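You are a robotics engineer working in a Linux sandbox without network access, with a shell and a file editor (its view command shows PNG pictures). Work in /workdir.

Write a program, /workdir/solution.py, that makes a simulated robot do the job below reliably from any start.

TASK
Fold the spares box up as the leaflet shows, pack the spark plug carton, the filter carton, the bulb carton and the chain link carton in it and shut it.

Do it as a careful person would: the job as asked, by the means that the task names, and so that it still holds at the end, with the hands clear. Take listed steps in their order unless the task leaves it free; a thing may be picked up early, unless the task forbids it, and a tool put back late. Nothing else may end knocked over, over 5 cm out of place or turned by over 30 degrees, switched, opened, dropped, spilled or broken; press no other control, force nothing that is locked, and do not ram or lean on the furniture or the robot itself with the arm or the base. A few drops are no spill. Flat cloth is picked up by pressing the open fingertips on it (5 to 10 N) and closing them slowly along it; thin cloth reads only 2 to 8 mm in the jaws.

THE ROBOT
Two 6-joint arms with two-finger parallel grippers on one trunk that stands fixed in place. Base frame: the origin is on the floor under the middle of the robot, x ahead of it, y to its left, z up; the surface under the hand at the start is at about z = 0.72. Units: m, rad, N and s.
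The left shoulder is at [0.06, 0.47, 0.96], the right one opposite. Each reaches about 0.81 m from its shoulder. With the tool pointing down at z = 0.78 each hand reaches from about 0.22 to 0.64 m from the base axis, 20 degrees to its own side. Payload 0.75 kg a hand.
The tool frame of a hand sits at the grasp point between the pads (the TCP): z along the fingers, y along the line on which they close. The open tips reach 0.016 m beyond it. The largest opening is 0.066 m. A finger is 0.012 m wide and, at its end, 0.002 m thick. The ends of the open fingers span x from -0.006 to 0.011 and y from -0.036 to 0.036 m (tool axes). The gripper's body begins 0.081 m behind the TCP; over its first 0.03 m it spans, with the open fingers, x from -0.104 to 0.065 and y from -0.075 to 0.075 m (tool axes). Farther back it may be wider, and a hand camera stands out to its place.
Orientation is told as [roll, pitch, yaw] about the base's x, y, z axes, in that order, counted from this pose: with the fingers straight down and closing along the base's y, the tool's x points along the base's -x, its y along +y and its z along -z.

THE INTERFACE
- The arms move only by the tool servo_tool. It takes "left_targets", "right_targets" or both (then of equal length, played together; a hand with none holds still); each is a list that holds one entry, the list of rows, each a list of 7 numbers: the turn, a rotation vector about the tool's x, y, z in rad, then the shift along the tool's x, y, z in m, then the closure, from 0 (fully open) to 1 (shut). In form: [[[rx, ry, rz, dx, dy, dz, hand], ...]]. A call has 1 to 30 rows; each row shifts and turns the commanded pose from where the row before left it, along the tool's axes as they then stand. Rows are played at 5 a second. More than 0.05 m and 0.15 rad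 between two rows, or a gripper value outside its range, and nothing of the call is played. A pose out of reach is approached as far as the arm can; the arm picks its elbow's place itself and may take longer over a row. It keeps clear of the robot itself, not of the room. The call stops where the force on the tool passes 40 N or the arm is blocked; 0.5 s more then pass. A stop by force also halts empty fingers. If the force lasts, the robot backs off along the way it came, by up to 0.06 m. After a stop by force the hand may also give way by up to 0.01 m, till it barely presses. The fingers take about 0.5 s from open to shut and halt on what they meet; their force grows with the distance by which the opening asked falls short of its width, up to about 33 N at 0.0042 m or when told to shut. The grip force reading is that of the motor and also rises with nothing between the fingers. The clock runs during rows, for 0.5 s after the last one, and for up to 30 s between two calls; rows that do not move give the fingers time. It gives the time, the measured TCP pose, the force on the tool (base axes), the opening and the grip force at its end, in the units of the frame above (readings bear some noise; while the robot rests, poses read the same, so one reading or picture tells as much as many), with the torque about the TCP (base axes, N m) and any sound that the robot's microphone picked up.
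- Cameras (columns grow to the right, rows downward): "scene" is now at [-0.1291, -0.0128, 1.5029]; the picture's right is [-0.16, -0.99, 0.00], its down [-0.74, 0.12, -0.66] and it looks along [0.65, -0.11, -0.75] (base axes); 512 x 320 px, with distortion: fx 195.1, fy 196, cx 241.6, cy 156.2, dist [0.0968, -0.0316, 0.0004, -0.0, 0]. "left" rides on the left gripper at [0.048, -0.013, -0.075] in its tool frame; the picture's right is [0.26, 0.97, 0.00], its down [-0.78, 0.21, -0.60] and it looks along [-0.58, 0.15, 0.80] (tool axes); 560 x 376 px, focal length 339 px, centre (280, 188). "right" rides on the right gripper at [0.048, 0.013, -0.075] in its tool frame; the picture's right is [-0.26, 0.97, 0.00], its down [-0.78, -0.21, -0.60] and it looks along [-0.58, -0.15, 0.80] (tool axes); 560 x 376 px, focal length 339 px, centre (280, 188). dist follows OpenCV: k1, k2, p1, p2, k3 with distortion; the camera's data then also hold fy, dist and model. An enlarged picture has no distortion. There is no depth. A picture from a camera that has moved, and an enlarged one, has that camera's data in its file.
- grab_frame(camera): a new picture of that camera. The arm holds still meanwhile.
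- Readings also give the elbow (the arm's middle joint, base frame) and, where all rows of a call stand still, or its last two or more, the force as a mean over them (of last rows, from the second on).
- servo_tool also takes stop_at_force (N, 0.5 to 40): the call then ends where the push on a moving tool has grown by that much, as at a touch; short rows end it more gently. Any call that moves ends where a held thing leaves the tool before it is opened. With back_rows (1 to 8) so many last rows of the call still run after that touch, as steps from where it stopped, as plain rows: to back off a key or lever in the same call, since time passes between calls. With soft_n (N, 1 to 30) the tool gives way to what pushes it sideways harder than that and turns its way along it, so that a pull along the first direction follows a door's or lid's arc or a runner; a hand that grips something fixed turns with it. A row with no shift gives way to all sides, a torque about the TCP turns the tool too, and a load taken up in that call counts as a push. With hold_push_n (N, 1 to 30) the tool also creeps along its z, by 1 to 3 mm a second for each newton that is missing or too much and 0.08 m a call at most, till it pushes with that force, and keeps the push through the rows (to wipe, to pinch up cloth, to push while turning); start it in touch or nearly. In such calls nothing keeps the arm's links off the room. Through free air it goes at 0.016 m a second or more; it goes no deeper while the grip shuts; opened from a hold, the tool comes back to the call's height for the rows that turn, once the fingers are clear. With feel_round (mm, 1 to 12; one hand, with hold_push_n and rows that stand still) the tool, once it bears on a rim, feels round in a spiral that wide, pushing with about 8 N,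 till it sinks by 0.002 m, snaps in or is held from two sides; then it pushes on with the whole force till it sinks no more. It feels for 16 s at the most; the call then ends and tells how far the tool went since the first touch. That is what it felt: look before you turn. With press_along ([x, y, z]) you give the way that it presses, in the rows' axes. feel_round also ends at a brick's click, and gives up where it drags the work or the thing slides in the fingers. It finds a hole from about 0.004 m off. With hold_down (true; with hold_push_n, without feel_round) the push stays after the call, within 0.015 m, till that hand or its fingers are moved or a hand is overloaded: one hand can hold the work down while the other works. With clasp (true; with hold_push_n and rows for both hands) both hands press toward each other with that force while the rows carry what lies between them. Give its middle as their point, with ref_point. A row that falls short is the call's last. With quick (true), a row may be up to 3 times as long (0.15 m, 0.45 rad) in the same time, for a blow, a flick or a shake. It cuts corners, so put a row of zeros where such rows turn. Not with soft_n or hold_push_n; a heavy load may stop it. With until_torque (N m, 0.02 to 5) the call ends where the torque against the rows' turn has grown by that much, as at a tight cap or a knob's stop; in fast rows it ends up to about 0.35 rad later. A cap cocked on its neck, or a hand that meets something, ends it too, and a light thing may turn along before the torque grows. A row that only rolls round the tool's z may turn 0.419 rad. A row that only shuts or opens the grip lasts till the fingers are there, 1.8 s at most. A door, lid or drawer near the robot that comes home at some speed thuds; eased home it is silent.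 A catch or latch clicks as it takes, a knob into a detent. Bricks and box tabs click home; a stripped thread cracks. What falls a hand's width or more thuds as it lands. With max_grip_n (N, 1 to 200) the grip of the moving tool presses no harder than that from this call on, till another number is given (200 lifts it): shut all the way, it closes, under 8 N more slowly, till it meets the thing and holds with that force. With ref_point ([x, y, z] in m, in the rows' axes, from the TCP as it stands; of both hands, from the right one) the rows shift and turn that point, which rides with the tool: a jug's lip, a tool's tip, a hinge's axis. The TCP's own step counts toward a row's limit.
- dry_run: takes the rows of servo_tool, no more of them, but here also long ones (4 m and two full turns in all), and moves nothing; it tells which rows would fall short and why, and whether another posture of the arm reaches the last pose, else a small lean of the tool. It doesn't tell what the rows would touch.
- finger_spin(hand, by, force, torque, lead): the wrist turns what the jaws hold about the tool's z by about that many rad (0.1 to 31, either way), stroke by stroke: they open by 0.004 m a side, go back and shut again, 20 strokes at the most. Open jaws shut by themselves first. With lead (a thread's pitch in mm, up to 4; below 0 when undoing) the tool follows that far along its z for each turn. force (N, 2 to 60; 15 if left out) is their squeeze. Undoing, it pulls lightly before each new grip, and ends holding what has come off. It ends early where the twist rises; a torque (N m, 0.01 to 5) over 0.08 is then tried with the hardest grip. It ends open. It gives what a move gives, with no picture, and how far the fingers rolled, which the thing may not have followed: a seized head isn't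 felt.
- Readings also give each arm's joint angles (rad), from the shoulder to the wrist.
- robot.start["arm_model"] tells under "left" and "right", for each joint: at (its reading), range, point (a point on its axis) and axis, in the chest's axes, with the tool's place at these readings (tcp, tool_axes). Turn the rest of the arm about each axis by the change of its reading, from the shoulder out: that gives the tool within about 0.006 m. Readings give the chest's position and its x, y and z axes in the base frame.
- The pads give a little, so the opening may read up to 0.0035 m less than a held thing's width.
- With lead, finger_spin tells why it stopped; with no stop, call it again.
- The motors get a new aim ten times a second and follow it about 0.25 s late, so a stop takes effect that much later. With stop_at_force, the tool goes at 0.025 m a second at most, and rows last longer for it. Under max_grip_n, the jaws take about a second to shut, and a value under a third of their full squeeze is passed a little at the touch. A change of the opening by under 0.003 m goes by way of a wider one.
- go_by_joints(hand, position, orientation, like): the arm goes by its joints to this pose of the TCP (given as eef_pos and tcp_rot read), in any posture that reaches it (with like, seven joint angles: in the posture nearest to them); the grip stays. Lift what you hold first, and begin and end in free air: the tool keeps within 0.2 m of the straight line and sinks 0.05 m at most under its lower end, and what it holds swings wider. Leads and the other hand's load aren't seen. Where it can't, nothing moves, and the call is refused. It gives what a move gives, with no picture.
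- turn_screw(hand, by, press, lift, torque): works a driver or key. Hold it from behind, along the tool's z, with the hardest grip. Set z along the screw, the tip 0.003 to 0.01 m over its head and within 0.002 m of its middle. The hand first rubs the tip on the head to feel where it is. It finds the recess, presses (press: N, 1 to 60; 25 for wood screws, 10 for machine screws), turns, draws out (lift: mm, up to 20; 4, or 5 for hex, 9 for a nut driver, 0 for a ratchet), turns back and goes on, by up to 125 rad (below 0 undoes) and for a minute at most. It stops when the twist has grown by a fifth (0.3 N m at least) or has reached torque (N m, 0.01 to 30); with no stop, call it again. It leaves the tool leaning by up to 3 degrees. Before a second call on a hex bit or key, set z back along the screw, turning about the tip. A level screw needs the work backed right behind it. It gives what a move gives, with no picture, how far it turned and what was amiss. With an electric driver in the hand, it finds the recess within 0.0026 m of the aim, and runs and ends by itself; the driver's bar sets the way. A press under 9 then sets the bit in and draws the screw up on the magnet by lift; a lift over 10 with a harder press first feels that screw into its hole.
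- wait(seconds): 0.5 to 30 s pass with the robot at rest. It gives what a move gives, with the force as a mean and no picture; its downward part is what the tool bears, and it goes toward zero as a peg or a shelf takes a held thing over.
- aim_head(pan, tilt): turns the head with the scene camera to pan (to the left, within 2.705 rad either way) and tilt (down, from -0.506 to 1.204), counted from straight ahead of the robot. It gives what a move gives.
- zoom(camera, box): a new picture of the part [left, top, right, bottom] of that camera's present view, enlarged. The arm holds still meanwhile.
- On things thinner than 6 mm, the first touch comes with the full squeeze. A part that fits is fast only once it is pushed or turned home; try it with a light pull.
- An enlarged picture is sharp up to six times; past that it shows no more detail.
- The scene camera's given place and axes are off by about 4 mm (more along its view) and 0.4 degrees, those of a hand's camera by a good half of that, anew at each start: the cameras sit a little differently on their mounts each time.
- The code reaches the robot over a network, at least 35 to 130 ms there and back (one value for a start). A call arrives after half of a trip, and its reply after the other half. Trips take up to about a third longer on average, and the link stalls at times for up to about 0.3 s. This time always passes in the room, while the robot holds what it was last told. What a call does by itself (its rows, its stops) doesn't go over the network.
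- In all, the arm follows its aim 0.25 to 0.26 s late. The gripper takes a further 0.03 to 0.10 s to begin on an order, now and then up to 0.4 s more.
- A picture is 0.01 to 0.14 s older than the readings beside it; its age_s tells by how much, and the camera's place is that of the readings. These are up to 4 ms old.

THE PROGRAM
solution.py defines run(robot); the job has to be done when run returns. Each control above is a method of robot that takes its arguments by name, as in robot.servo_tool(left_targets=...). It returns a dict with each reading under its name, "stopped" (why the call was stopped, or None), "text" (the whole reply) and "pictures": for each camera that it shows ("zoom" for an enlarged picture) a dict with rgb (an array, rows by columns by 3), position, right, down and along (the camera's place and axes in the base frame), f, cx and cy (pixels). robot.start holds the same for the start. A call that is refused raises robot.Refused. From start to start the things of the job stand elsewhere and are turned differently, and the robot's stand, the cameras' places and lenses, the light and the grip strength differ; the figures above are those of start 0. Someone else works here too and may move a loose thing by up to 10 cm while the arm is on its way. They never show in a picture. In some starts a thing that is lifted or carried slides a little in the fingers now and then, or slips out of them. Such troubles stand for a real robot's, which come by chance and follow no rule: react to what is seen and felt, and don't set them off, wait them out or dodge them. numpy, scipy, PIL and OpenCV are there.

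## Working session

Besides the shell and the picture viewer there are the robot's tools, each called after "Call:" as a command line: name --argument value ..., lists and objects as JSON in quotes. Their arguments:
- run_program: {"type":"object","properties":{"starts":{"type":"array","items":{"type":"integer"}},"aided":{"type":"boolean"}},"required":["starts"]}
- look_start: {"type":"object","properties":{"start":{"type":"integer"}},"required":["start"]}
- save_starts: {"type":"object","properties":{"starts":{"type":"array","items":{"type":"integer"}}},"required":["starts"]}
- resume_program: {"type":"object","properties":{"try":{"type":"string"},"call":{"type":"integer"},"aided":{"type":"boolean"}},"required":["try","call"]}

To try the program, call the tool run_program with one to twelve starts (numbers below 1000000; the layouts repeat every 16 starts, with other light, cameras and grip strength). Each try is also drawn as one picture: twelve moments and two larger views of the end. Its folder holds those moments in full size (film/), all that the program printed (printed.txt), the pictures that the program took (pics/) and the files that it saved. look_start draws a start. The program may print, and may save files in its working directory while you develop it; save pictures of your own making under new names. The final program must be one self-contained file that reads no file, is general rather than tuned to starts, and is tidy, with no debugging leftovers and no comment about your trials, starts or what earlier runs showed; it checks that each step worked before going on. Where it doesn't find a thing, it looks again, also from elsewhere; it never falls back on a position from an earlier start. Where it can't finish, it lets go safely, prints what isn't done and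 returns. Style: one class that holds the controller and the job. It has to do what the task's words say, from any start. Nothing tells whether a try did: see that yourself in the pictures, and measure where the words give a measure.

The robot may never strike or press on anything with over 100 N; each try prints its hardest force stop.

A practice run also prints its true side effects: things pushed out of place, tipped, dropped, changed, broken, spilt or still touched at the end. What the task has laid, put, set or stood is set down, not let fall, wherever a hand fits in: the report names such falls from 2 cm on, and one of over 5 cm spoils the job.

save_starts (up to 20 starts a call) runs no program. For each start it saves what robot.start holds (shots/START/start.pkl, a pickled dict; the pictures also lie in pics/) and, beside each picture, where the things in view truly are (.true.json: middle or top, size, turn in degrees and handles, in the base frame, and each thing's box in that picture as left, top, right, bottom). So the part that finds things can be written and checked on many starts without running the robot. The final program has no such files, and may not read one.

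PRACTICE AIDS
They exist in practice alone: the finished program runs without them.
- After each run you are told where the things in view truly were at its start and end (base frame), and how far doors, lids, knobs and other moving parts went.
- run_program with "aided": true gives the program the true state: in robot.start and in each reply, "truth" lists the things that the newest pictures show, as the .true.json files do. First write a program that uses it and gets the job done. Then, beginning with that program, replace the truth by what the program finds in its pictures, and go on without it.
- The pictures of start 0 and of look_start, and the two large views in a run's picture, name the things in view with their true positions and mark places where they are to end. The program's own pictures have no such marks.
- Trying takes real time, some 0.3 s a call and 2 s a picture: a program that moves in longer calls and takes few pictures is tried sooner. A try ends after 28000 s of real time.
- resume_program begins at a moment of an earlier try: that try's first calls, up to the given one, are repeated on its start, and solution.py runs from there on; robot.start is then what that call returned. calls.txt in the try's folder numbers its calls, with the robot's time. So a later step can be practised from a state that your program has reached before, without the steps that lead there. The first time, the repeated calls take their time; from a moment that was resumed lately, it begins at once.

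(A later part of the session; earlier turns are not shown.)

```bash
cd /workdir && cat src/a_geom.py src/b_motion.py
```

```text
"""Fold the spares box, pack the four cartons in it and shut it.

Lengths are in mm, forces in N. Joint angles are in rad, all other angles in degrees.
The box frame lies on the bench under the middle of the box's floor: y runs toward the lid.
"""
import re
import time
from collections import namedtuple
from functools import partial
from itertools import product

import cv2
import numpy as np
from scipy.spatial import cKDTree
from scipy.spatial.transform import Rotation

ARMS = ('left', 'right')
BENCH_Z = 720.0
BENCH = np.array([1030.0, 400])
LEAFLET = np.array([420.0, 193, 265])
CARD = 2.8
OPEN = 66.0
ONE_CARD, DOUBLE_WALL = (1, 10), (6, 13)  # what the jaws read when they hold these
SETTING = 10  # seconds for which a crease is held

# For each carton: its size, its range of hues, and its place in the box.
CARTONS = {'filter': ((60, 32, 22), (203, 235), (-46, 2)),
           'spark plug': ((85, 24, 22), (47, 68), (49, 8)),
           'bulb': ((45, 28, 20), (-10, 14), (3, 33)),
           'chain link': ((40, 30, 18), (95, 148), (3, -17))}

SHOULDER = {'left': np.array([60.0, 470, 960]), 'right': np.array([60.0, -470, 960])}
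UPPER_ARM, UPPER_ARM_SKEW, FOREARM, HAND = 305.85, 0.19595, 300.0, 199.7
HOME = {'left': np.array([330.0, 400, 1000]), 'right': np.array([330.0, -580, 1020])}
TIP = np.array([2.5, 0, 16])
SIGHT = {'left': np.array([-0.46, 0.13, 0.88]), 'right': np.array([-0.46, -0.13, 0.88])}
LIMITS = np.array([[-3.05, -1.81, 0.25, -3.05, -1.83, -3.05], [3.05, 1.22, 3.1, 3.05, 2.19, 3.05]])
EASY = np.array([[-3.0, -1.8, 0.45, -2.2, 0.27, -3.0], [3.0, 1.2, 2.9, 2.2, 2.1, 3.0]])
DEAD_BAND = np.array([3.1, 10.6, 6.8, 1.0, 2.0, 5.9]) / 1000
STIFFNESS = np.array([70, 440, 380, 60, 60, 20]) * 1000.0

BODY = np.array([[(-300, -1, 785), (165, 600, 833)], [(-100, 390, 800), (140, 550, 1010)]])

Goal = namedtuple('Goal', 'pose opening wrench', defaults=(OPEN, np.zeros(6)))
Stroke = namedtuple('Stroke', 'goals speed rest hold width arm', defaults=(100, 0, 0, None, 'right'))
View = namedtuple('View', 'camera rgb f centre joints place')
Carton = namedtuple('Carton', 'frame size')
Task = namedtuple('Task', 'name ways outcome focus rests')
Panel = namedtuple('Panel', 'parent hinge outward outline')


def sin(degrees):
    return np.sin(np.radians(degrees))


def cos(degrees):
    return np.cos(np.radians(degrees))


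def bearing(v):
    return np.degrees(np.arctan2(v[1], v[0]))


def unit(v):
    v = np.asarray(v, float)
    return v / np.linalg.norm(v, axis=-1, keepdims=True)


def turn(vector):
    """Rotation matrix of a rotation vector in rad."""
    return cv2.Rodrigues(np.asarray(vector, float))[0]


def turn_y(angle):
    return turn([0, angle, 0])


def turn_z(angle):
    return turn([0, 0, angle])


def about(axis, degrees):
    return turn(unit(axis) * np.radians(degrees))


def pose(position, axes):
    result = np.eye(4)
    result[:3, :3], result[:3, 3] = axes, position
    return result


def carry(frames, points):
    """Points carried by a frame, or by each of a row of frames."""
    origins = frames[:3, 3] if frames.ndim == 2 else frames[:, None, :3, 3]
    return np.asarray(points, float) @ np.swapaxes(frames[..., :3, :3], -1, -2) + origins


def seen_from(frame, points):
    return (points - frame[:3, 3]) @ frame[:3, :3]


def standing(places):
    """The frames of things that stand on the bench at x, y, yaw."""
    places = np.asarray(places, float)
    frames = np.zeros(places.shape[:-1] + (4, 4)) + pose([0, 0, BENCH_Z], np.eye(3))
    frames[..., 0, 0] = frames[..., 1, 1] = cos(places[..., 2])
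    frames[..., 0, 1], frames[..., 1, 0] = -sin(places[..., 2]), sin(places[..., 2])
    frames[..., :2, 3] = places[..., :2]
    return frames


def grid(*ranges):
    return np.stack(np.meshgrid(*ranges, indexing='ij'), -1).reshape(-1, len(ranges)).astype(float)


def corners(size):
    return size * grid([-0.5, 0.5], [-0.5, 0.5], [0, 1])


def shifted(x, y, z):
    return pose([x, y, z], np.eye(3))


def search(score, guess, spans, count, rounds=3):
    """The best values within `spans` of a guess and their score, by ever finer grids."""
    spans = np.array(spans, float)
    for _ in range(rounds):
        trials = guess + spans * grid(*[np.linspace(-1, 1, 2 * count + 1)] * len(spans))
        scores = np.concatenate([score(part) for part in np.array_split(trials, 1 + len(trials) // 2000)])
        guess, spans, count = trials[scores.argmax()], spans * 1.3 / count, 4
    return guess, scores.max()


def step_between(a, b):
    """Rotation vector and shift, in the axes of pose a, that lead to pose b."""
    step = np.linalg.inv(a) @ b
    return Rotation.from_matrix(step[:3, :3]).as_rotvec(), step[:3, 3]


def hand_axes(closing, toward=0.0, lean=0.0):
    """Axes of a hand whose y has the bearing `closing`, then leant toward a bearing."""
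    upright = about([0, 0, 1], closing - 90) @ np.diag([-1.0, 1, -1])
    return about([-sin(toward), cos(toward), 0], lean) @ upright


def arm_chain(arm, q):
    """A point on and the axis of each joint, and the pose of the point between the fingertips."""
    waist = turn_z(q[0])
    elbow = SHOULDER[arm] + (waist @ turn_y(q[1] + UPPER_ARM_SKEW))[:, 2] * UPPER_ARM
    forearm = waist @ turn_y(q[1] + q[2]) @ turn_z(q[3])
    wrist = elbow + forearm[:, 2] * FOREARM
    hand = forearm @ turn_y(q[4]) @ turn_z(q[5])
    points = np.array([SHOULDER[arm], SHOULDER[arm], elbow, wrist, wrist, wrist])
    axes = np.array([waist[:, 2], waist[:, 1], waist[:, 1], forearm[:, 2], forearm[:, 1], hand[:, 2]])
    return points, axes, pose(wrist + hand @ (TIP + [0, 0, HAND]), hand)


def tip_pose(arm, q):
    return arm_chain(arm, q)[2]


def tcp_pose(arm, q):
    return tip_pose(arm, q) @ pose(-TIP, np.eye(3))


def jacobian(arm, q):
    points, axes, tip = arm_chain(arm, q)
    return np.vstack([np.cross(axes, tip[:3, 3] - points).T, axes.T])


def sag(arm, q):
    """How far the arm's own weight pulls each joint from its command."""
    points, axes, tip = arm_chain(arm, q)
    hand = tip[:3, :3] @ [-17, 0, 100]
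    forearm = hand + 2.26 * (points[3] - points[2])
    levers = np.array([hand, forearm + 2.81 * (points[2] - points[1]), forearm, hand, hand, hand])
    return (axes * np.cross(levers, [0, 0, -1])).sum(1) * [0, 1.6, 1.6, 16, 5.9, 0] / 1e5


def solve_arm(arm, tips):
    """Joint angles for fingertip poses. Out of reach, the elbow comes out beyond its limit."""
    axes = tips[..., :3, :3]
    wrist = tips[..., :3, 3] - axes @ (TIP + [0, 0, HAND]) - SHOULDER[arm]
    bend = np.arccos(np.clip(((wrist ** 2).sum(-1) - UPPER_ARM ** 2 - FOREARM ** 2) / (2 * UPPER_ARM * FOREARM), -1, 1))
    waist = np.arctan2(wrist[..., 1], wrist[..., 0])
    pitch = (np.arctan2(np.hypot(wrist[..., 0], wrist[..., 1]), wrist[..., 2]) + bend
             - np.arctan2(FOREARM * np.sin(bend), UPPER_ARM + FOREARM * np.cos(bend)))
    cos_waist, sin_waist, cos_pitch, sin_pitch = (f(a)[..., None] for a in (waist, pitch) for f in (np.cos, np.sin))
    out = cos_waist * axes[..., 0, :] + sin_waist * axes[..., 1, :]
    x = cos_pitch * out - sin_pitch * axes[..., 2, :]
    y = cos_waist * axes[..., 1, :] - sin_waist * axes[..., 0, :]
    z = sin_pitch * out + cos_pitch * axes[..., 2, :]
    return np.stack([waist, pitch - bend - UPPER_ARM_SKEW, bend + UPPER_ARM_SKEW, np.arctan2(y[..., 2], x[..., 2]),
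                     np.arccos(np.clip(z[..., 2], -1, 1)), np.arctan2(z[..., 1], -z[..., 0])], -1)


def hand_points():
    """Points on the hand's surface, from between the fingertips, and how each moves with the opening."""
    def taper(first, last, count):
        return [(x, y, z) for z, x0, x1, y0, y1 in np.linspace(first, last, count)
                for x in np.linspace(x0, x1, 2 + int((x1 - x0) / 30)) for y in np.linspace(y0, y1, 2 + int((y1 - y0) / 30))]

    finger = np.array(taper((0, -5, 5, 0, 2), (-53, -24, 16, 0, 24), 7) + taper((-68, -29, 24, 0, 26), (-89, -26, 22, 0, 26), 2))
    body = (taper((-89, -24, 18, -75, 75), (-119, -24, 18, -75, 75), 3) + taper((-88, 20, 62, -25, 25), (-115, 20, 62, -25, 25), 2)
            + taper((-113, -114, -30, -25, 25), (-152, -110, -30, -25, 25), 3)
            + taper((-135, -30, 25, -32, 32), (-230, -24, 25, -30, 30), 5))
    points = np.vstack([finger, finger * [1, -1, 1], body])
    return points, np.outer(np.repeat([0.5, -0.5, 0], [len(finger), len(finger), len(body)]), [0, 1, 0])


HAND_POINTS, HAND_SPREAD = hand_points()


def hand_cloud(goal):
    return carry(goal.pose, HAND_POINTS + goal.opening * HAND_SPREAD)


def block_gap(points, low, high):
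    """Distance of points from a block; below zero inside it."""
    beyond = np.maximum(low - points, points - high)
    return np.linalg.norm(np.maximum(beyond, 0), axis=-1) + np.minimum(beyond.max(-1), 0)


def body_gap(points):
    """Least distance of points from the robot's plate and shoulders."""
    folded = np.stack([points[..., 0], np.abs(points[..., 1]), points[..., 2]], -1)
    return np.min([block_gap(folded, low, high).min(-1) for low, high in BODY], 0)


def box_panels():
    """The blank's panels; each outline begins and ends on the panel's hinge."""
    def across(half):
        return half + [(-x, y) for x, y in reversed(half)]

    slot = [(29.5, -67.4), (29.5, -63.4), (65.5, -63.4), (65.5, -67.4)]
    table = {
        'floor': (None, (0, 1), across([(86.6, -71.6), (86.6, 71.6)])),
        'front': ('floor', (0, -1), across([(87.6, -71.6), (87.6, -119.6)])),
        'rim': ('front', (0, -1), across([(83.6, -119.6), (83.6, -126.5)])),
        'inner': ('rim', (0, -1), across([(83.7, -126.5), (80.7, -172.7), (64, -172.7), (63.5, -175.7),
                                          (31.5, -175.7), (31, -172.7)])),
        'back': ('floor', (0, 1), across([(86.5, 71.6), (86.5, 119.6)])),
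        'lid': ('back', (0, 1), across([(82.3, 119.6), (82.3, 252.5)])),
        'tuck': ('lid', (0, 1), across([(76.7, 252.5), (65.7, 291.2)]))}
    for s in (1, -1):
        halves = {
            'side': ('floor', (s, 0), [(86.6, -68.4), (134.2, -68.4), (134.2, 68.4), (86.6, 68.4)]),
            'front ear': (('side', s), (0, -1), [(89.3, -68.4), (89.3, -128.6), (122.3, -128.6),
                                                 (132.3, -109), (132.3, -68.4)]),
            'back ear': (('side', s), (0, 1), [(89.3, 68.4), (89.3, 123), (122.2, 123), (132.3, 103.2),
                                               (132.3, 68.4)]),
            'wing': ('lid', (s, 0), [(82.3, 125), (91, 127), (98.7, 132.4), (107.3, 142.5), (121.7, 168.3),
                                     (121.7, 229.9), (82.3, 244.7)])}
        for name, (parent, outward, outline) in halves.items():
            table[name, s] = (parent, outward, [(s * x, y) for x, y in outline])
    panels = {}
    for name, (parent, outward, outline) in table.items():
        outline = np.array([(x, y, CARD / 2) for x, y in outline])
        panels[name] = Panel(parent, outline[0], np.array([*outward, 0.0]), outline)
    return panels, [np.array([(s * x, y, CARD / 2) for x, y in slot]) for s in (1, -1)]


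PANELS, SLOTS = box_panels()
NAMES = list(PANELS)
FLOOR_RESTS = [(x, y, 0) for x in (-60, 60) for y in (-55, 55)]
LID_RESTS = [(-70, 240, 0), (70, 240, 0)]

# Layout of the estimate: the box's x, y and yaw, its hinges, the joints' offsets, the cameras' mounts.
PLACE = slice(0, 3)
HINGE = {name: 2 + k for k, name in enumerate(NAMES) if k}
OFFSETS = {'left': slice(17, 23), 'right': slice(23, 29)}
MOUNT = {'left': slice(29, 35), 'right': slice(35, 41), 'scene': slice(41, 47)}
ESTIMATE_SIZE = 47


def box_frame(estimate):
    return standing(estimate[PLACE])


def hinged(name, angle):
    """The frame that folds a panel about its hinge."""
    panel = PANELS[name]
    fold = about([panel.outward[1], -panel.outward[0], 0], angle)
    return pose(panel.hinge - fold @ panel.hinge, fold)


def crease(name, along=0.0):
    """A frame on a panel's hinge in the flat blank, with x pointing outward."""
    panel = PANELS[name]
    across = np.abs(panel.outward)
    return pose(panel.hinge * across + across[[1, 0, 2]] * along + [0, 0, CARD / 2],
                about([0, 0, 1], bearing(panel.outward)))


def panel_frames(estimate):
    """For each panel, the frame that carries it from the flat blank to where it is."""
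    frames = {'floor': box_frame(estimate)}
    for name, index in HINGE.items():
        frames[name] = frames[PANELS[name].parent] @ hinged(name, estimate[index])
    return np.array(list(frames.values()))


def within(outline, points):
    """Which points lie, seen along z, inside an outline."""
    a, b = outline[:, None, :2], np.roll(outline, 1, 0)[:, None, :2]
    x, y = points[:, 0], points[:, 1]
    spans = (a[..., 1] > y) != (b[..., 1] > y)
    share = (y - a[..., 1]) / np.where(spans, b[..., 1] - a[..., 1], 1)
    return (spans & (x < a[..., 0] + share * (b[..., 0] - a[..., 0]))).sum(0) % 2 == 1


def edge_marks():
    """Points along the panels' edges: owner, place, outward normal, and the panel beyond (-1: none)."""
    marks = []
    loops = [(k, panel.outline) for k, panel in enumerate(PANELS.values())] + [(0, slot) for slot in SLOTS]
    for number, (owner, outline) in enumerate(loops):
        hole = number >= len(PANELS)
        for a, b in zip(outline, np.roll(outline, 1, 0)):
            length = np.linalg.norm(b - a)
            normal = np.cross(unit(b - a), [0, 0, 1])
            if within(outline, np.array([(a + b) / 2 + 0.3 * normal]))[0] != hole:
                normal = -normal
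            for along in np.linspace(3, length - 3, int(length / 4.5)) if length > 9 else []:
                point = a + along * unit(b - a)
                beyond = [k for k, panel in enumerate(PANELS.values())
                          if not hole and within(panel.outline, np.array([point + 0.5 * normal]))[0]]
                marks.append((owner, point, normal, beyond[0] if beyond else -1))
    return [np.array(column) for column in zip(*marks)]


MARK_OWNER, MARK_POINT, MARK_NORMAL, MARK_BEYOND = edge_marks()


def touch(point, axes, opening, finger=0.0, press=0.0):
    """A goal with the jaws' middle (finger 0) or one fingertip (1, -1) at a point, pressing down."""
    lever, force = finger * opening / 2 * axes[:, 1], np.array([0, 0, -press])
    return Goal(pose(point - lever, axes), opening, np.r_[force, np.cross(lever, force)])


def astride(frame, point, lean, opening, finger=0.0, press=0.0):
    """A goal that closes across a crease, at (outward, up) from it, leaning inward; finger 1 is the outer one."""
    return touch(carry(frame, [point[0], 0, point[1]]), frame[:3, :3] @ hand_axes(0, 180, lean), opening, finger, press)


def arc(angle, radius, skin=0.0):
    """The point (outward, up) on a flap folded by an angle, `skin` toward its outer face."""
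    return np.array([radius * cos(angle) + skin * sin(angle), radius * sin(angle) - skin * cos(angle)])


def placed(frame, goals, flip=0):
    """Goals carried by a frame, with the hand turned half round if flipped."""
    half_turn = pose([0, 0, 0], turn_z(np.pi * flip))
    return [Goal(frame @ goal.pose @ half_turn, goal.opening, (goal.wrench.reshape(2, 3) @ frame[:3, :3].T).ravel())
            for goal in goals]


def by_arm(strokes):
    return {arm: [goal for stroke in strokes if stroke.arm == arm for goal in stroke.goals]
            for arm in ARMS if any(stroke.arm == arm for stroke in strokes)}


def sprung(angle):
    """Where a crease comes to rest after it has been held at an angle."""
    return 0.62 * angle - 4.3


def camera_pose(view, estimate):
    mount = estimate[MOUNT[view.camera]]
    error = pose(mount[3:], turn(mount[:3]))
    if view.camera == 'scene':
        return view.place @ error
    return tcp_pose(view.camera, view.joints[view.camera] + estimate[OFFSETS[view.camera]]) @ view.place @ error


def project(view, camera, points):
    local = (points - camera[:3, 3]) @ camera[:3, :3]
    return view.centre + view.f * local[..., :2] / np.maximum(local[..., 2:], 1.0)


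def sample(image, pixels):
    """Colours at a 2D array of pixel places; NaN outside the picture."""
    pixels = pixels.astype(np.float32)
    return cv2.remap(image, pixels[..., 0], pixels[..., 1], cv2.INTER_LINEAR,
                     borderMode=cv2.BORDER_CONSTANT, borderValue=(np.nan,) * 4)


def largest_patch(mask):
    count, labels, stats, _ = cv2.connectedComponentsWithStats(mask.astype(np.uint8))
    return labels == 1 + stats[1:, cv2.CC_STAT_AREA].argmax() if count > 1 else mask > 0


def on_panels(frames, owners, points):
    return np.einsum('nij,nj->ni', frames[owners, :3, :3], points) + frames[owners, :3, 3]


class Trouble(Exception):
    """A step could not be done."""


class BoxPacker:
    """Controls both arms and does the job."""

    def __init__(self, robot):
        self.robot = robot
        self.reply = robot.start
        self.scene = self.bench = self.leaflet = self.table_from = None
        self.cartons = {}
        self.clicks = 0
        self.jolted = dict.fromkeys(ARMS, False)
        self.estimate = np.zeros(ESTIMATE_SIZE)
        self.trend = {arm: np.zeros(6) for arm in ARMS}
        self.sent, self.goal, self.aim = {}, {}, {}
        for arm in ARMS:
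            self.rebase(arm, OPEN)

    # ---- Arms ----

    def read_joints(self, arm):
        mirror = -1 if arm == 'left' else 1
        return np.array(self.reply[arm + '_joint angles'])[[0, 1, 3, 4, 5, 6]] * [mirror, 1, 1, mirror, 1, mirror]

    def read_tcp(self, arm):
        axes = Rotation.from_euler('xyz', self.reply[arm + '_tcp_rot']).as_matrix() @ hand_axes(90)
        return pose(1000 * np.array(self.reply[arm + '_eef_pos']), axes)

    def joints(self, arm):
        return self.read_joints(arm) + self.estimate[OFFSETS[arm]]

    def tip(self, arm):
        return tip_pose(arm, self.joints(arm))

    def opening(self, arm):
        return 1000 * self.reply[arm + '_opening']

    def rebase(self, arm, opening):
        """Go on from the measured pose, as the robot does after a stop."""
        self.sent[arm] = tcp_pose(arm, self.read_joints(arm) - sag(arm, self.joints(arm)))
        self.aim[arm] = self.joints(arm)
        self.goal[arm] = Goal(self.tip(arm), opening, np.zeros(6))

    def swing(self, arm, tip):
        """Go to a pose in free air by joints."""
        tcp = tip @ pose(-TIP, np.eye(3))
        angles = Rotation.from_matrix(tcp[:3, :3] @ hand_axes(90)).as_euler('xyz')
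        self.reply = self.robot.go_by_joints(hand=arm, position=(tcp[:3, 3] / 1000).tolist(),
                                             orientation=angles.tolist())
        self.rebase(arm, self.goal[arm].opening)
        self.sent[arm], self.jolted[arm] = tcp, False

    def spaced(self, paths, speed):
        """The goals of each row along the arms' paths, which keep step with each other."""
        rows = {arm: [self.goal[arm]] for arm in paths}
        for k in range(max(map(len, paths.values()))):
            legs = {arm: (rows[arm][-1], path[min(k, len(path) - 1)]) for arm, path in paths.items()}
            count = 1.0
            for a, b in legs.values():
                rotation, shift = step_between(a.pose, b.pose)
                count = max(count, np.linalg.norm(shift) / (speed / 5), abs(b.opening - a.opening) / 25,
                            np.linalg.norm(rotation) / min(0.11, speed / 500),
                            np.linalg.norm(b.wrench[:3] - a.wrench[:3]) / 6)
            for arm, (a, b) in legs.items():
                rotation, shift = step_between(a.pose, b.pose)
                for s in np.linspace(0, 1, int(np.ceil(count - 1e-6)) + 1)[1:]:
                    rows[arm].append(Goal(a.pose @ pose(s * shift, turn(s * rotation)),
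                                          a.opening + s * (b.opening - a.opening),
                                          a.wrench + s * (b.wrench - a.wrench)))
        return {arm: goals[1:] for arm, goals in rows.items()}

    def postures(self, arm, goals):
        q = solve_arm(arm, np.array([goal.pose for goal in goals]))
        if ((q < LIMITS[0]) | (q > LIMITS[1]) | (np.abs(np.diff([self.aim[arm], *q], axis=0)) > 1)).any():
            raise Trouble(f'the {arm} arm cannot reach {np.round(goals[-1].pose[:3, 3])}')
        return q

    def command(self, arm, goal, q):
        """The step to send for a goal, led by what friction, sag and the wanted push take from it."""
        give = jacobian(arm, q).T / STIFFNESS[:, None]
        change = q - self.aim[arm] + 0.1 * give @ (goal.wrench - self.goal[arm].wrench)
        self.trend[arm] = np.clip(self.trend[arm] + change / 0.002, -1, 1)
        lead = DEAD_BAND * self.trend[arm] + give @ goal.wrench - sag(arm, q)
        before, self.sent[arm] = self.sent[arm], tcp_pose(arm, q - self.estimate[OFFSETS[arm]] + lead)
        self.goal[arm], self.aim[arm] = goal, q
        return step_between(before, self.sent[arm])

    def move(self, paths, speed=150.0, rest=0, **options):
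        """Run arms along lists of goals; False if force or a block stopped it."""
        goals = {arm: path + path[-1:] * rest for arm, path in self.spaced(paths, speed).items()}
        postures = {arm: self.postures(arm, goals[arm]) for arm in goals}
        count, done = max(map(len, goals.values())), 0
        while done < count:
            rows, numbers = {arm: [] for arm in goals}, []
            while done < count and len(numbers) < 27:
                steps = {arm: self.command(arm, goals[arm][done], postures[arm][done]) for arm in goals}
                parts = 1 + int(max(max(np.linalg.norm(rotation) / 0.148, np.linalg.norm(shift) / 49)
                                    for rotation, shift in steps.values()))
                for arm, (rotation, shift) in steps.items():
                    closure = np.clip(1 - goals[arm][done].opening / OPEN, 0, 1)
                    rows[arm] += [np.r_[rotation / parts, shift @ turn(rotation * n / parts) / (1000 * parts),
                                        closure].tolist() for n in range(parts)]
                done += 1
                numbers += [done] * parts
            self.servo(**{arm + '_targets': [rows[arm]] for arm in rows}, **options)
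            if self.reply['stopped']:
                for arm in rows:
                    self.rebase(arm, self.goal[arm].opening)
                    self.jolted[arm] = True
                if 'left the tool' not in self.reply['stopped']:
                    return False
                row = re.search(r'row (\d+)', self.reply['stopped'])
                done = numbers[min(int(row.group(1)) if row else 99, len(numbers)) - 1] - 1
        return True

    def servo(self, **arguments):
        self.reply = self.robot.servo_tool(**arguments)
        self.clicks += self.reply['text'].count('click')

    def go(self, arm, *goals, **options):
        return self.move({arm: list(goals)}, **options)

    def travel(self, arm, goal):
        """Go through free air with the joints turning evenly, arching over whatever is in the way."""
        first, last = self.aim[arm], solve_arm(arm, goal.pose)
        other, = set(ARMS) - {arm}
        things = cKDTree(np.vstack([carry(box_frame(self.estimate), self.box_points()), hand_cloud(self.goal[other])]))

        def route(lift, pull):
            arch = np.array([0, -lift - pull, pull, 0, 0, 0])
            count = 2 + int((np.abs(last - first) / [0.07, 0.07, 0.1, 0.1, 0.1, 0.11]).max() + (2 * lift + pull) / 0.08)
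            return [goal._replace(pose=tip_pose(arm, first + s * (last - first) + np.sin(np.pi * s) * arch))
                    for s in np.linspace(0, 1, count)[1:]]

        def air(goals):
            points = np.vstack([hand_cloud(step) for step in [self.goal[arm]] + goals])
            return min(45, things.query(points)[0].min(), self.clearance(points), body_gap(points) - 10,
                       points[:, 2].min() - BENCH_Z)

        routes = [route(lift, pull) for pull in (0, 0.3) for lift in (0, 0.12, 0.25, 0.4)]
        return self.go(arm, *max(routes, key=lambda goals: air(goals) - 0.2 * len(goals)), speed=240)

    def rise(self, arm, opening=None):
        """Let go of whatever the hand holds and take it up and away."""
        now = self.goal[arm].pose
        loose = Goal(pose([0, 0, 2], np.eye(3)) @ now, opening or min(OPEN, self.opening(arm) + 20))
        for back, up in ((20, 90), (60, 50), (90, 0), (40, 0), (0, 0)):
            try:
                return self.go(arm, loose, loose, loose, loose._replace(
                    pose=pose([0, 0, up], np.eye(3)) @ now @ pose([0, 0, -back], np.eye(3))), speed=90)
            except Trouble:
                continue
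```

```bash
cd /workdir && cat src/c_vision.py src/d_plan.py
```

```text
    # ---- Seeing ----

    def view(self, camera, picture):
        axes = np.stack([picture['right'], picture['down'], picture['along']], 1)
        place = pose(1000 * np.array(picture['position']), Rotation.from_matrix(axes).as_matrix())
        if camera != 'scene':
            place = np.linalg.inv(self.read_tcp(camera)) @ place
        return View(camera, np.asarray(picture['rgb'], np.float32), picture['f'],
                    np.array([picture['cx'], picture['cy']]) - 0.5,
                    {arm: self.read_joints(arm) for arm in ARMS}, place)

    def hand_view(self, arm):
        return self.view(arm, self.robot.grab_frame(camera=arm)['pictures'][arm])

    def scene_view(self, point, width):
        """An enlarged scene picture round a point, about `width` mm across."""
        scene, size = self.scene, np.array(self.scene['rgb'].shape[1::-1])
        ray = np.asarray(point) / 1000 - scene['position']
        flat = np.array([ray @ scene['right'], ray @ scene['down']]) / (ray @ scene['along'])
        flat *= 1 + scene['dist'][0] * (flat @ flat) + scene['dist'][1] * (flat @ flat) ** 2
        half = size / 2 * min(1.0, width * scene['f'] / (1000 * (ray @ scene['along']) * size[0]))
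        middle = np.clip(flat * [scene['f'], scene['fy']] + [scene['cx'], scene['cy']], half, size - half)
        box = np.r_[middle - half, middle + half].tolist()
        return self.view('scene', self.robot.zoom(camera='scene', box=box)['pictures']['zoom'])

    def top_view(self, view, low, high, height, cell):
        """The picture laid on a level plane; rows run along x and columns along y."""
        x, y = np.meshgrid(np.arange(low[0], high[0], cell), np.arange(low[1], high[1], cell), indexing='ij')
        points = np.stack([x, y, np.full_like(x, BENCH_Z + height)], -1)
        return sample(view.rgb, project(view, camera_pose(view, self.estimate), points))

    def match_blank(self, view, middle, reach, yaws):
        """Best match of the flat blank's outline near a place: its score and x, y, yaw."""
        cell, radius = 3.0, 104
        low = np.asarray(middle) - reach - radius * cell
        top = cv2.GaussianBlur(self.top_view(view, low, 2 * np.asarray(middle) - low, CARD, cell), (3, 3), 0.7)
        gx, gy = (np.nan_to_num(np.gradient(np.log(top + 20), axis=k)) for k in (0, 1))
        energy = (gx * gx + gy * gy).sum(2) + 0.01
        field = np.dstack([(gx * gx - gy * gy).sum(2) / energy, (2 * gx * gy).sum(2) / energy])
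        field = cv2.GaussianBlur(field.astype(np.float32), (0, 0), 0.8)
        cut = MARK_BEYOND < 0
        best = (-1.0, None)
        for yaw in yaws:
            cells = np.round(MARK_POINT[cut] @ about([0, 0, 1], yaw).T / cell).astype(int) + radius
            twice = 2 * (bearing(MARK_NORMAL[cut].T) + yaw)
            template = np.zeros((2 * radius + 1, 2 * radius + 1, 2), np.float32)
            template[cells[:, 0], cells[:, 1]] = np.stack([cos(twice), sin(twice)], 1)
            scores = cv2.matchTemplate(field, template, cv2.TM_CCORR) / cut.sum()
            if scores.max() > best[0]:
                best = scores.max(), np.r_[low + cell * (np.array(np.unravel_index(scores.argmax(), scores.shape))
                                                         + radius), yaw]
        return best

    def seen_marks(self, view, estimate):
        """The edge marks that a view should show: their numbers, blank places, pixels and pixel normals."""
        frames, camera = panel_frames(estimate), camera_pose(view, estimate)
        eyes = np.einsum('nji,nj->ni', frames[:, :3, :3], camera[:3, 3] - frames[:, :3, 3])
        facing = np.sign(eyes[:, 2] - CARD / 2)
        bent = np.einsum('ni,ni->n', frames[MARK_OWNER, :3, 2], frames[MARK_BEYOND, :3, 2]) < 0.8
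        numbers = np.flatnonzero((MARK_BEYOND < 0) | bent)
        owners = MARK_OWNER[numbers]
        local = MARK_POINT[numbers] + np.outer(facing[owners], [0, 0, CARD / 2])
        points = on_panels(frames, owners, local)
        seen = np.abs(unit(eyes[owners] - local)[:, 2]) > 0.1
        for k, panel in enumerate(PANELS.values()):
            there = (points - frames[k, :3, 3]) @ frames[k, :3, :3]
            behind = np.flatnonzero(seen & (facing[k] * (there[:, 2] - CARD / 2) < 0) & (MARK_BEYOND[numbers] != k))
            ray = eyes[k] - there[behind]
            seen[behind] = ~within(panel.outline, there[behind] + ray * (CARD / 2 - there[behind, 2:]) / ray[:, 2:])
        pixels = project(view, camera, points)
        seen &= ((pixels > 4) & (pixels < np.array(view.rgb.shape[1::-1]) - 5)).all(1)
        numbers, owners, local, pixels = numbers[seen], owners[seen], local[seen], pixels[seen]
        along, out = (project(view, camera, on_panels(frames, owners, local + way)) - pixels
                      for way in (np.cross(MARK_NORMAL[numbers], [0, 0, 1]), MARK_NORMAL[numbers]))
        normals = unit(along[:, ::-1] * [1, -1] + 1e-9)
        return numbers, local, pixels, normals * np.sign((normals * out).sum(1))[:, None]

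    def find_edges(self, view, estimate, reach):
        """Look for an edge up to `reach` pixels either side of each mark."""
        numbers, local, pixels, normals = self.seen_marks(view, estimate)
        if not len(numbers):
            return numbers, local, pixels, normals
        offsets = np.arange(-reach - 1.5, reach + 1.6, 0.5)
        profile = np.log(sample(view.rgb, pixels[:, None] + offsets[:, None] * normals[:, None]) + 60)
        change = profile[:, 2:] - profile[:, :-2]
        inside = np.isfinite(change).all((1, 2))
        change = np.nan_to_num(change)
        away = (change[..., 0] < 0) | (change[..., 2] > 2 * change[..., 0])
        strength = np.linalg.norm(change, axis=2) * away
        rows, peak = np.arange(len(numbers)), 1 + strength[:, 1:-1].argmax(1)
        before, top, after = (strength[rows, peak + k] for k in (-1, 0, 1))
        shift = offsets[peak + 1] + np.clip((before - after) / np.minimum(4 * (before - 2 * top + after), -1e-6), -0.5, 0.5)
        good = inside & (top > 0.06)
        return numbers[good], local[good], (pixels + shift[:, None] * normals)[good], normals[good]

    @staticmethod
    def misfit(views, edges, estimate):
        frames = panel_frames(estimate)
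        return np.concatenate([
            ((project(view, camera_pose(view, estimate), on_panels(frames, MARK_OWNER[numbers], local)) - pixels)
             * normals).sum(1) for view, (numbers, local, pixels, normals) in zip(views, edges)])

    def adjust(self, views, edges, estimate, prior, spread, scale):
        """Robust least squares on the entries of the estimate that have a spread."""
        free = np.flatnonzero(spread)
        estimate = estimate.copy()
        for _ in range(2):
            misfit = self.misfit(views, edges, estimate)
            slopes = np.stack([(self.misfit(views, edges, estimate + np.eye(ESTIMATE_SIZE)[k] * spread[k] * 1e-3)
                                - misfit) / 1e-3 for k in free], 1)
            off, step = (estimate - prior)[free] / spread[free], np.zeros(len(free))
            for _ in range(6):
                weighted = slopes.T * (0.4 / max(scale, 1) ** 2 / (1 + ((misfit + slopes @ step) / scale) ** 2))
                step = -np.linalg.solve(weighted @ slopes + np.eye(len(free)), weighted @ misfit + off)
            estimate[free] += step * spread[free]
        return estimate

    def fit(self, views, prior, spread, reaches=(8, 5, 3, 2)):
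        estimate = prior
        for reach in reaches:
            edges = [self.find_edges(view, estimate, reach) for view in views]
            estimate = self.adjust(views, edges, estimate, prior, spread, reach / 4)
        return estimate, edges

    def blank_edges(self, view):
        """The flat blank's edges in a view whose camera may be far from where it is thought to be."""
        guess, spread = self.estimate.copy(), np.zeros(ESTIMATE_SIZE)
        guess[PLACE] = self.match_blank(view, guess[:2], 36, guess[2] + np.arange(-8, 8.1, 1))[1]
        spread[MOUNT[view.camera]] = [0.05] * 3 + [10] * 3
        return self.fit([view], guess, spread, (12, 8, 5, 3, 2))[1][0]

    def find_blank(self):
        """Find the flat blank with the scene camera."""
        view = self.scene_view([400, -180, BENCH_Z], 900)
        score, self.estimate[PLACE] = self.match_blank(view, [380, -180], 230, np.arange(0, 360, 2.0))
        return score

    def calibrate(self, views):
        """Work out joint offsets, camera mounts and the blank's place from views of the flat blank."""
        edges = [self.blank_edges(view) for view in views]
        prior, spread = np.zeros(ESTIMATE_SIZE), np.zeros(ESTIMATE_SIZE)
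        prior[PLACE], spread[PLACE] = self.estimate[PLACE], [30, 30, 5]
        spread[MOUNT['scene']] = [0.007] * 3 + [4, 4, 8]
        for arm in ARMS:
            spread[OFFSETS[arm]] = [0.005, 0.005, 0.007, 0.03, 0.03, 0.04]
            spread[MOUNT[arm]] = [0.004] * 3 + [2.2] * 3
        for scale in (20, 4, 1, 0.5):
            self.estimate = self.adjust(views, edges, self.estimate, prior, spread, scale)
        return edges

    def find_rectangle(self, view, image, frame, size, guess, spans):
        """Where a rectangle that stands in `frame` on the bench is brightest against its surroundings."""
        rings = np.array([[*(np.array(size) / 2 + out) * side, 0] for out in (-24, -12, -3, 3, 12, 24)
                          for t in np.linspace(-1, 1, 15) for side in ((t, 1), (t, -1), (1, t), (-1, t))])
        weights, camera = np.repeat([2.0, -2], len(rings) // 2) / len(rings), camera_pose(view, self.estimate)

        def contrast(places):
            return np.nan_to_num(sample(image, project(view, camera, carry(standing(places) @ frame, rings)))) @ weights

        return search(contrast, np.array(guess), spans, 11)

    def find_room(self):
        """Find the bench, the leaflet on it, and where the pale table that is level with it begins."""
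        view = self.scene_view([520, -30, BENCH_Z + 40], 1500)
        rgb = cv2.GaussianBlur(view.rgb, (0, 0), 0.8) + 8
        warmth = np.clip(np.log(rgb[..., 0] / rgb[..., 2]), 0.1, 0.5)
        light = rgb[..., 2] / np.percentile(rgb[..., 2], 97)
        place, _ = self.find_rectangle(view, warmth, np.eye(4), BENCH, [460, -80, 45], [200, 200, 25])
        self.bench = standing(place)
        length, depth, height = LEAFLET
        face = pose([0, depth / 4, height / 2], about([1, 0, 0], bearing([-depth / 2, height])))
        place, contrast = self.find_rectangle(view, np.clip(light, 0.4, 0.85) - warmth, face, (length, np.hypot(depth / 2, height)),
                                              [*carry(self.bench, [280, -90, 0])[:2], place[2]], [140, 140, 20])
        self.leaflet = standing(place)
        along = np.arange(-60, -BENCH[0] / 2, -5)
        strip = carry(self.bench, grid(along, np.arange(-330, -229, 20), [0])).reshape(len(along), -1, 3)
        red = np.nan_to_num(np.median(sample(rgb[..., 0], project(view, camera_pose(view, self.estimate), strip)), 1))
        self.table_from = along[np.argmax(red < 0.75 * np.median(red[:20]))] + 10
        return contrast

    def carton_outline(self, view, name, area, size):
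        """Pixels on the hull of a carton's colour within an area; None if there is too little of it."""
        hue, saturation, value = cv2.split(cv2.cvtColor(cv2.GaussianBlur(view.rgb, (0, 0), 0.7) / 255, cv2.COLOR_RGB2HSV))
        camera, (low, high) = camera_pose(view, self.estimate), CARTONS[name][1]
        palest = np.full(hue.shape, 0.2)
        if low < 60 < high:  # glaring card looks pale yellow too
            box = project(view, camera, carry(box_frame(self.estimate), 1.1 * self.box_points()))
            cv2.fillConvexPoly(palest, cv2.convexHull(box.astype(np.int32)), 0.45)
        rays = np.dstack([(np.dstack(np.indices(hue.shape)[::-1]) - view.centre) / view.f, np.ones_like(hue)])
        depth = (BENCH_Z + 22 - camera[2, 3]) / np.minimum(rays @ camera[2, :3], -0.05)
        there = (np.abs(seen_from(area, carry(camera, depth[..., None] * rays))[..., :2]) < np.array(size) / 2).all(2)
        mask = ((hue - low) % 360 < high - low) & (saturation > palest) & (saturation * value > 0.15) & there
        patch = largest_patch(cv2.morphologyEx(mask.astype(np.uint8), cv2.MORPH_CLOSE, np.ones((9, 9))))
        if ((depth[patch] / view.f) ** 2).sum() > 200:
            return cv2.convexHull(np.argwhere(patch)[:, ::-1].copy())[:, 0]

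    def fit_carton(self, name, views, area, size, bases=(0,)):
        """The carton, on one of its sides and at one of some heights, that best explains its outlines in views."""
        ways = np.stack([cos(np.arange(0, 360, 10)), sin(np.arange(0, 360, 10))])
        seen = [(view, camera_pose(view, self.estimate), outline) for view in views
                for outline in [self.carton_outline(view, name, area, size)] if outline is not None]
        if not seen:
            return None

        def match(stance, base, places):
            points, total = carry(standing(places), corners(stance) + [0, 0, base]), 0
            for view, camera, outline in seen:
                over = (outline @ ways).max(0) + 0.3 - (project(view, camera, points) @ ways).max(1)
                over *= seen_from(camera, points[0, 0])[2] / view.f
                total -= np.where(over > 0, over, np.log1p(np.abs(over))).mean(1) / len(seen)
            return total

        view, camera, outline = seen[0]
        ray = camera[:3, :3] @ [*((outline.min(0) + outline.max(0)) / 2 - view.centre) / view.f, 1]
        fits = []
        for order, doubt in (((0, 1, 2), 0), ((0, 2, 1), 0.35), ((1, 2, 0), 0.5)):
            for base in bases:
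                stance = np.array(CARTONS[name][0], float)[list(order)]
                guess = np.r_[(camera[:3, 3] + ray * (BENCH_Z + base + stance[2] / 2 - camera[2, 3]) / ray[2])[:2], 0]
                place, score = search(partial(match, stance, base), guess, [18, 18, 90], 6, 4)
                fits.append((score - doubt - base / 50, Carton(standing(place) @ shifted(0, 0, base), stance)))
        return max(fits, key=lambda fit: fit[0])[1]

    # ---- Finding room ----

    def clearance(self, points, without=()):
        """Least distance of points from the leaflet and the cartons that lie about."""
        x, y, z = np.moveaxis(seen_from(self.leaflet, points), -1, 0)
        length, depth, height = LEAFLET * [0.5, 0.5, 1]
        gaps = [np.maximum(np.abs(x) - length, (np.abs(y) * height + (z - height) * depth) / np.hypot(depth, height))]
        for name, carton in self.cartons.items():
            if name not in without:
                gaps.append(block_gap(seen_from(carton.frame, points), carton.size * [-0.5, -0.5, -1],
                                      carton.size * [0.5, 0.5, 1]))
        return np.min(gaps, 0).min(-1)

    def footing(self, points):
        """How far points lie, at the least, inside the edge of the bench and of the table beside it."""
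        u, v, _ = np.moveaxis(seen_from(self.bench, points), -1, 0)
        bench = np.minimum(BENCH[0] / 2 - np.abs(u), BENCH[1] / 2 - np.abs(v))
        return np.maximum(bench, np.minimum(u - self.table_from, BENCH[1] / 2 - v)).min(-1)

    def ease(self, arm, goals, frames, without=()):
        """How much room an arm has left for goals carried by each frame, as they are and flipped."""
        result = []
        for flip in (0, 1):
            turned = placed(np.eye(4), goals, flip)
            q = solve_arm(arm, frames[:, None] @ np.array([goal.pose for goal in turned]))
            q[..., 5] = np.unwrap(q[..., 5])
            room = 100 * np.minimum(q - EASY[0], EASY[1] - q).min((1, 2))
            cloud = np.vstack([hand_cloud(goal) for goal in turned])
            cloud = cloud[np.unique(np.round(cloud / 16), axis=0, return_index=True)[1]] if len(frames) > 50 else cloud
            for part in np.array_split(np.flatnonzero(room > -10), 1 + (room > -10).sum() // 300):
                points = carry(frames[part], cloud)
                room[part] = np.min([room[part], body_gap(points) - 21, self.clearance(points, without) - 3], 0)
            result.append(room)
        return np.stack(result, 1)

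    def ease_of(self, strokes, places):
        """How much room there is for some strokes with the box at each of some places."""
        return np.min([self.ease(arm, goals, standing(places), self.inside()).max(1) for arm, goals in by_arm(strokes).items()], 0)

    def box_points(self):
        """Points along the edges of the box as it is folded now, in its own frame."""
        points = on_panels(panel_frames(self.estimate), MARK_OWNER[::5], MARK_POINT[::5])
        return seen_from(box_frame(self.estimate), points)

    def space(self, places):
        """How far the box would be from other things at each of some places."""
        points = carry(standing(places), self.box_points())
        return np.minimum(self.clearance(points, self.inside()), body_gap(points))

    def inside(self):
        """The names of the cartons that lie in the box."""
        return [name for name, carton in self.cartons.items()
                if (np.abs(seen_from(box_frame(self.estimate), carton.frame[:3, 3])[:2]) < (80, 62)).all()]

    def room_for(self, task, places):
        """How much room there is for the best way to do a task, with the box at each of some places."""
        room = self.footing(carry(standing(places), FLOOR_RESTS + task.rests)) + 10
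        firm = room > 0
        if firm.any():
            room[firm] = np.minimum(room[firm], np.max([self.ease_of(way, places[firm]) for way in task.ways], 0))
        return room

    def stations(self, stages, turns):
        """Places for the box, best first, where as much as can be of the coming stages of tasks can be done."""
        here = self.estimate[PLACE]
        places = grid(np.arange(290, 620, 18), np.arange(-500, 0, 18), here[2] + turns)
        places = places[self.footing(carry(standing(places), FLOOR_RESTS)) > 0]
        places = places[self.space(places) > 18]
        done, room, open_to = np.zeros(len(places)), np.full(len(places), 22.0), np.arange(len(places))
        for stage in stages:
            rooms = np.array([self.room_for(task, places[open_to]) for task in stage])
            done[open_to] += (rooms > 7).sum(0)
            room[open_to] = np.minimum(room[open_to], np.where(rooms > 7, rooms, 99).min(0))
            open_to = open_to[(rooms > 7).all(0)]
        off_bench = np.abs(seen_from(self.bench, standing(places)[:, :3, 3])[:, 1]) - 120
        merit = (12 * done + room - np.linalg.norm((places - here) / [50, 50, 25], axis=1)
                 - np.maximum(off_bench, 0) / 20 - np.maximum(340 - places[:, 0], 0) / 8)
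        return places[done > 0][np.argsort(-merit[done > 0])]

    def holds(self):
        """The ways to take hold of the box as it is now: goals that come to it, the hold, and what the jaws read."""
        def by_wall(frame, angle, width):
            come = [astride(frame, arc(angle, 48) + (0, up), 0, 40) for up in (62, -6)] + [astride(frame, arc(angle, 22), 0, 40)]
            return come, astride(frame, (0, 19), 0, 0), width

        ways = [by_wall(crease(('side', side)), self.angle(('side', side)), ONE_CARD)
                for side in (1, -1) if self.angle(('side', side)) > 55]
        if self.front_is_shut():
            ways.append(by_wall(crease('front') @ pose([-3.5, 0, 0], np.eye(3)), 90, DOUBLE_WALL))
        for closing in () if ways else (0, 90):
            spot = partial(touch, axes=hand_axes(closing), opening=OPEN)
            ways.append(([spot(np.array([-30, -30, up])) for up in (110, 15, 2)], spot(np.array([-30, -30, 0]), press=10), None))
        return ways

    def haul(self, target):
        """Strokes that take the box to a place without brushing anything; None if there are none."""
        here, frame = self.estimate[PLACE], box_frame(self.estimate)
        share = np.linspace(0, 1, 8 + int(abs(target[2] - here[2]) / 8))[:, None]
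        for bow in (0, 70, 140):
            path = here + share * (target - here) - bow * np.sin(np.pi * share) * self.bench[:3, 0]
            space = self.space(path)
            if space.min() < min(space[0] - 2, 12):
                continue
            shifts, ways = np.linalg.inv(frame) @ standing(path), []
            for come, hold, width in self.holds():
                lifted = [placed(pose([0, 0, 2], np.eye(3)) @ shift, [hold])[0] for shift in shifts]
                ways.append([Stroke(come, 130), Stroke([hold], 50, rest=3, width=width), Stroke(lifted, 80, width=width),
                             Stroke(placed(shifts[-1], [hold, come[-1]] + come[::-1]), 130)])
            rooms = [self.ease_of(way, here[None])[0] for way in ways]
            if max(rooms) > 1:
                return ways[np.argmax(np.minimum(rooms, 25))]

    def outlooks(self, arm, point, distance, leans=(0,)):
        """Goals within easy reach from which a hand's camera sees a point between the open fingers."""
        hands = [hand_axes(closing, toward, lean) for lean in leans for toward in range(0, 360, 60 if lean else 360)
                 for closing in range(0, 360, 20)]
        goals = [Goal(pose(point - distance * axes @ SIGHT[arm], axes)) for axes in hands]
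        return [goal for goal in goals if self.ease(arm, [goal], np.eye(4)[None])[0, 0] > 15]
```

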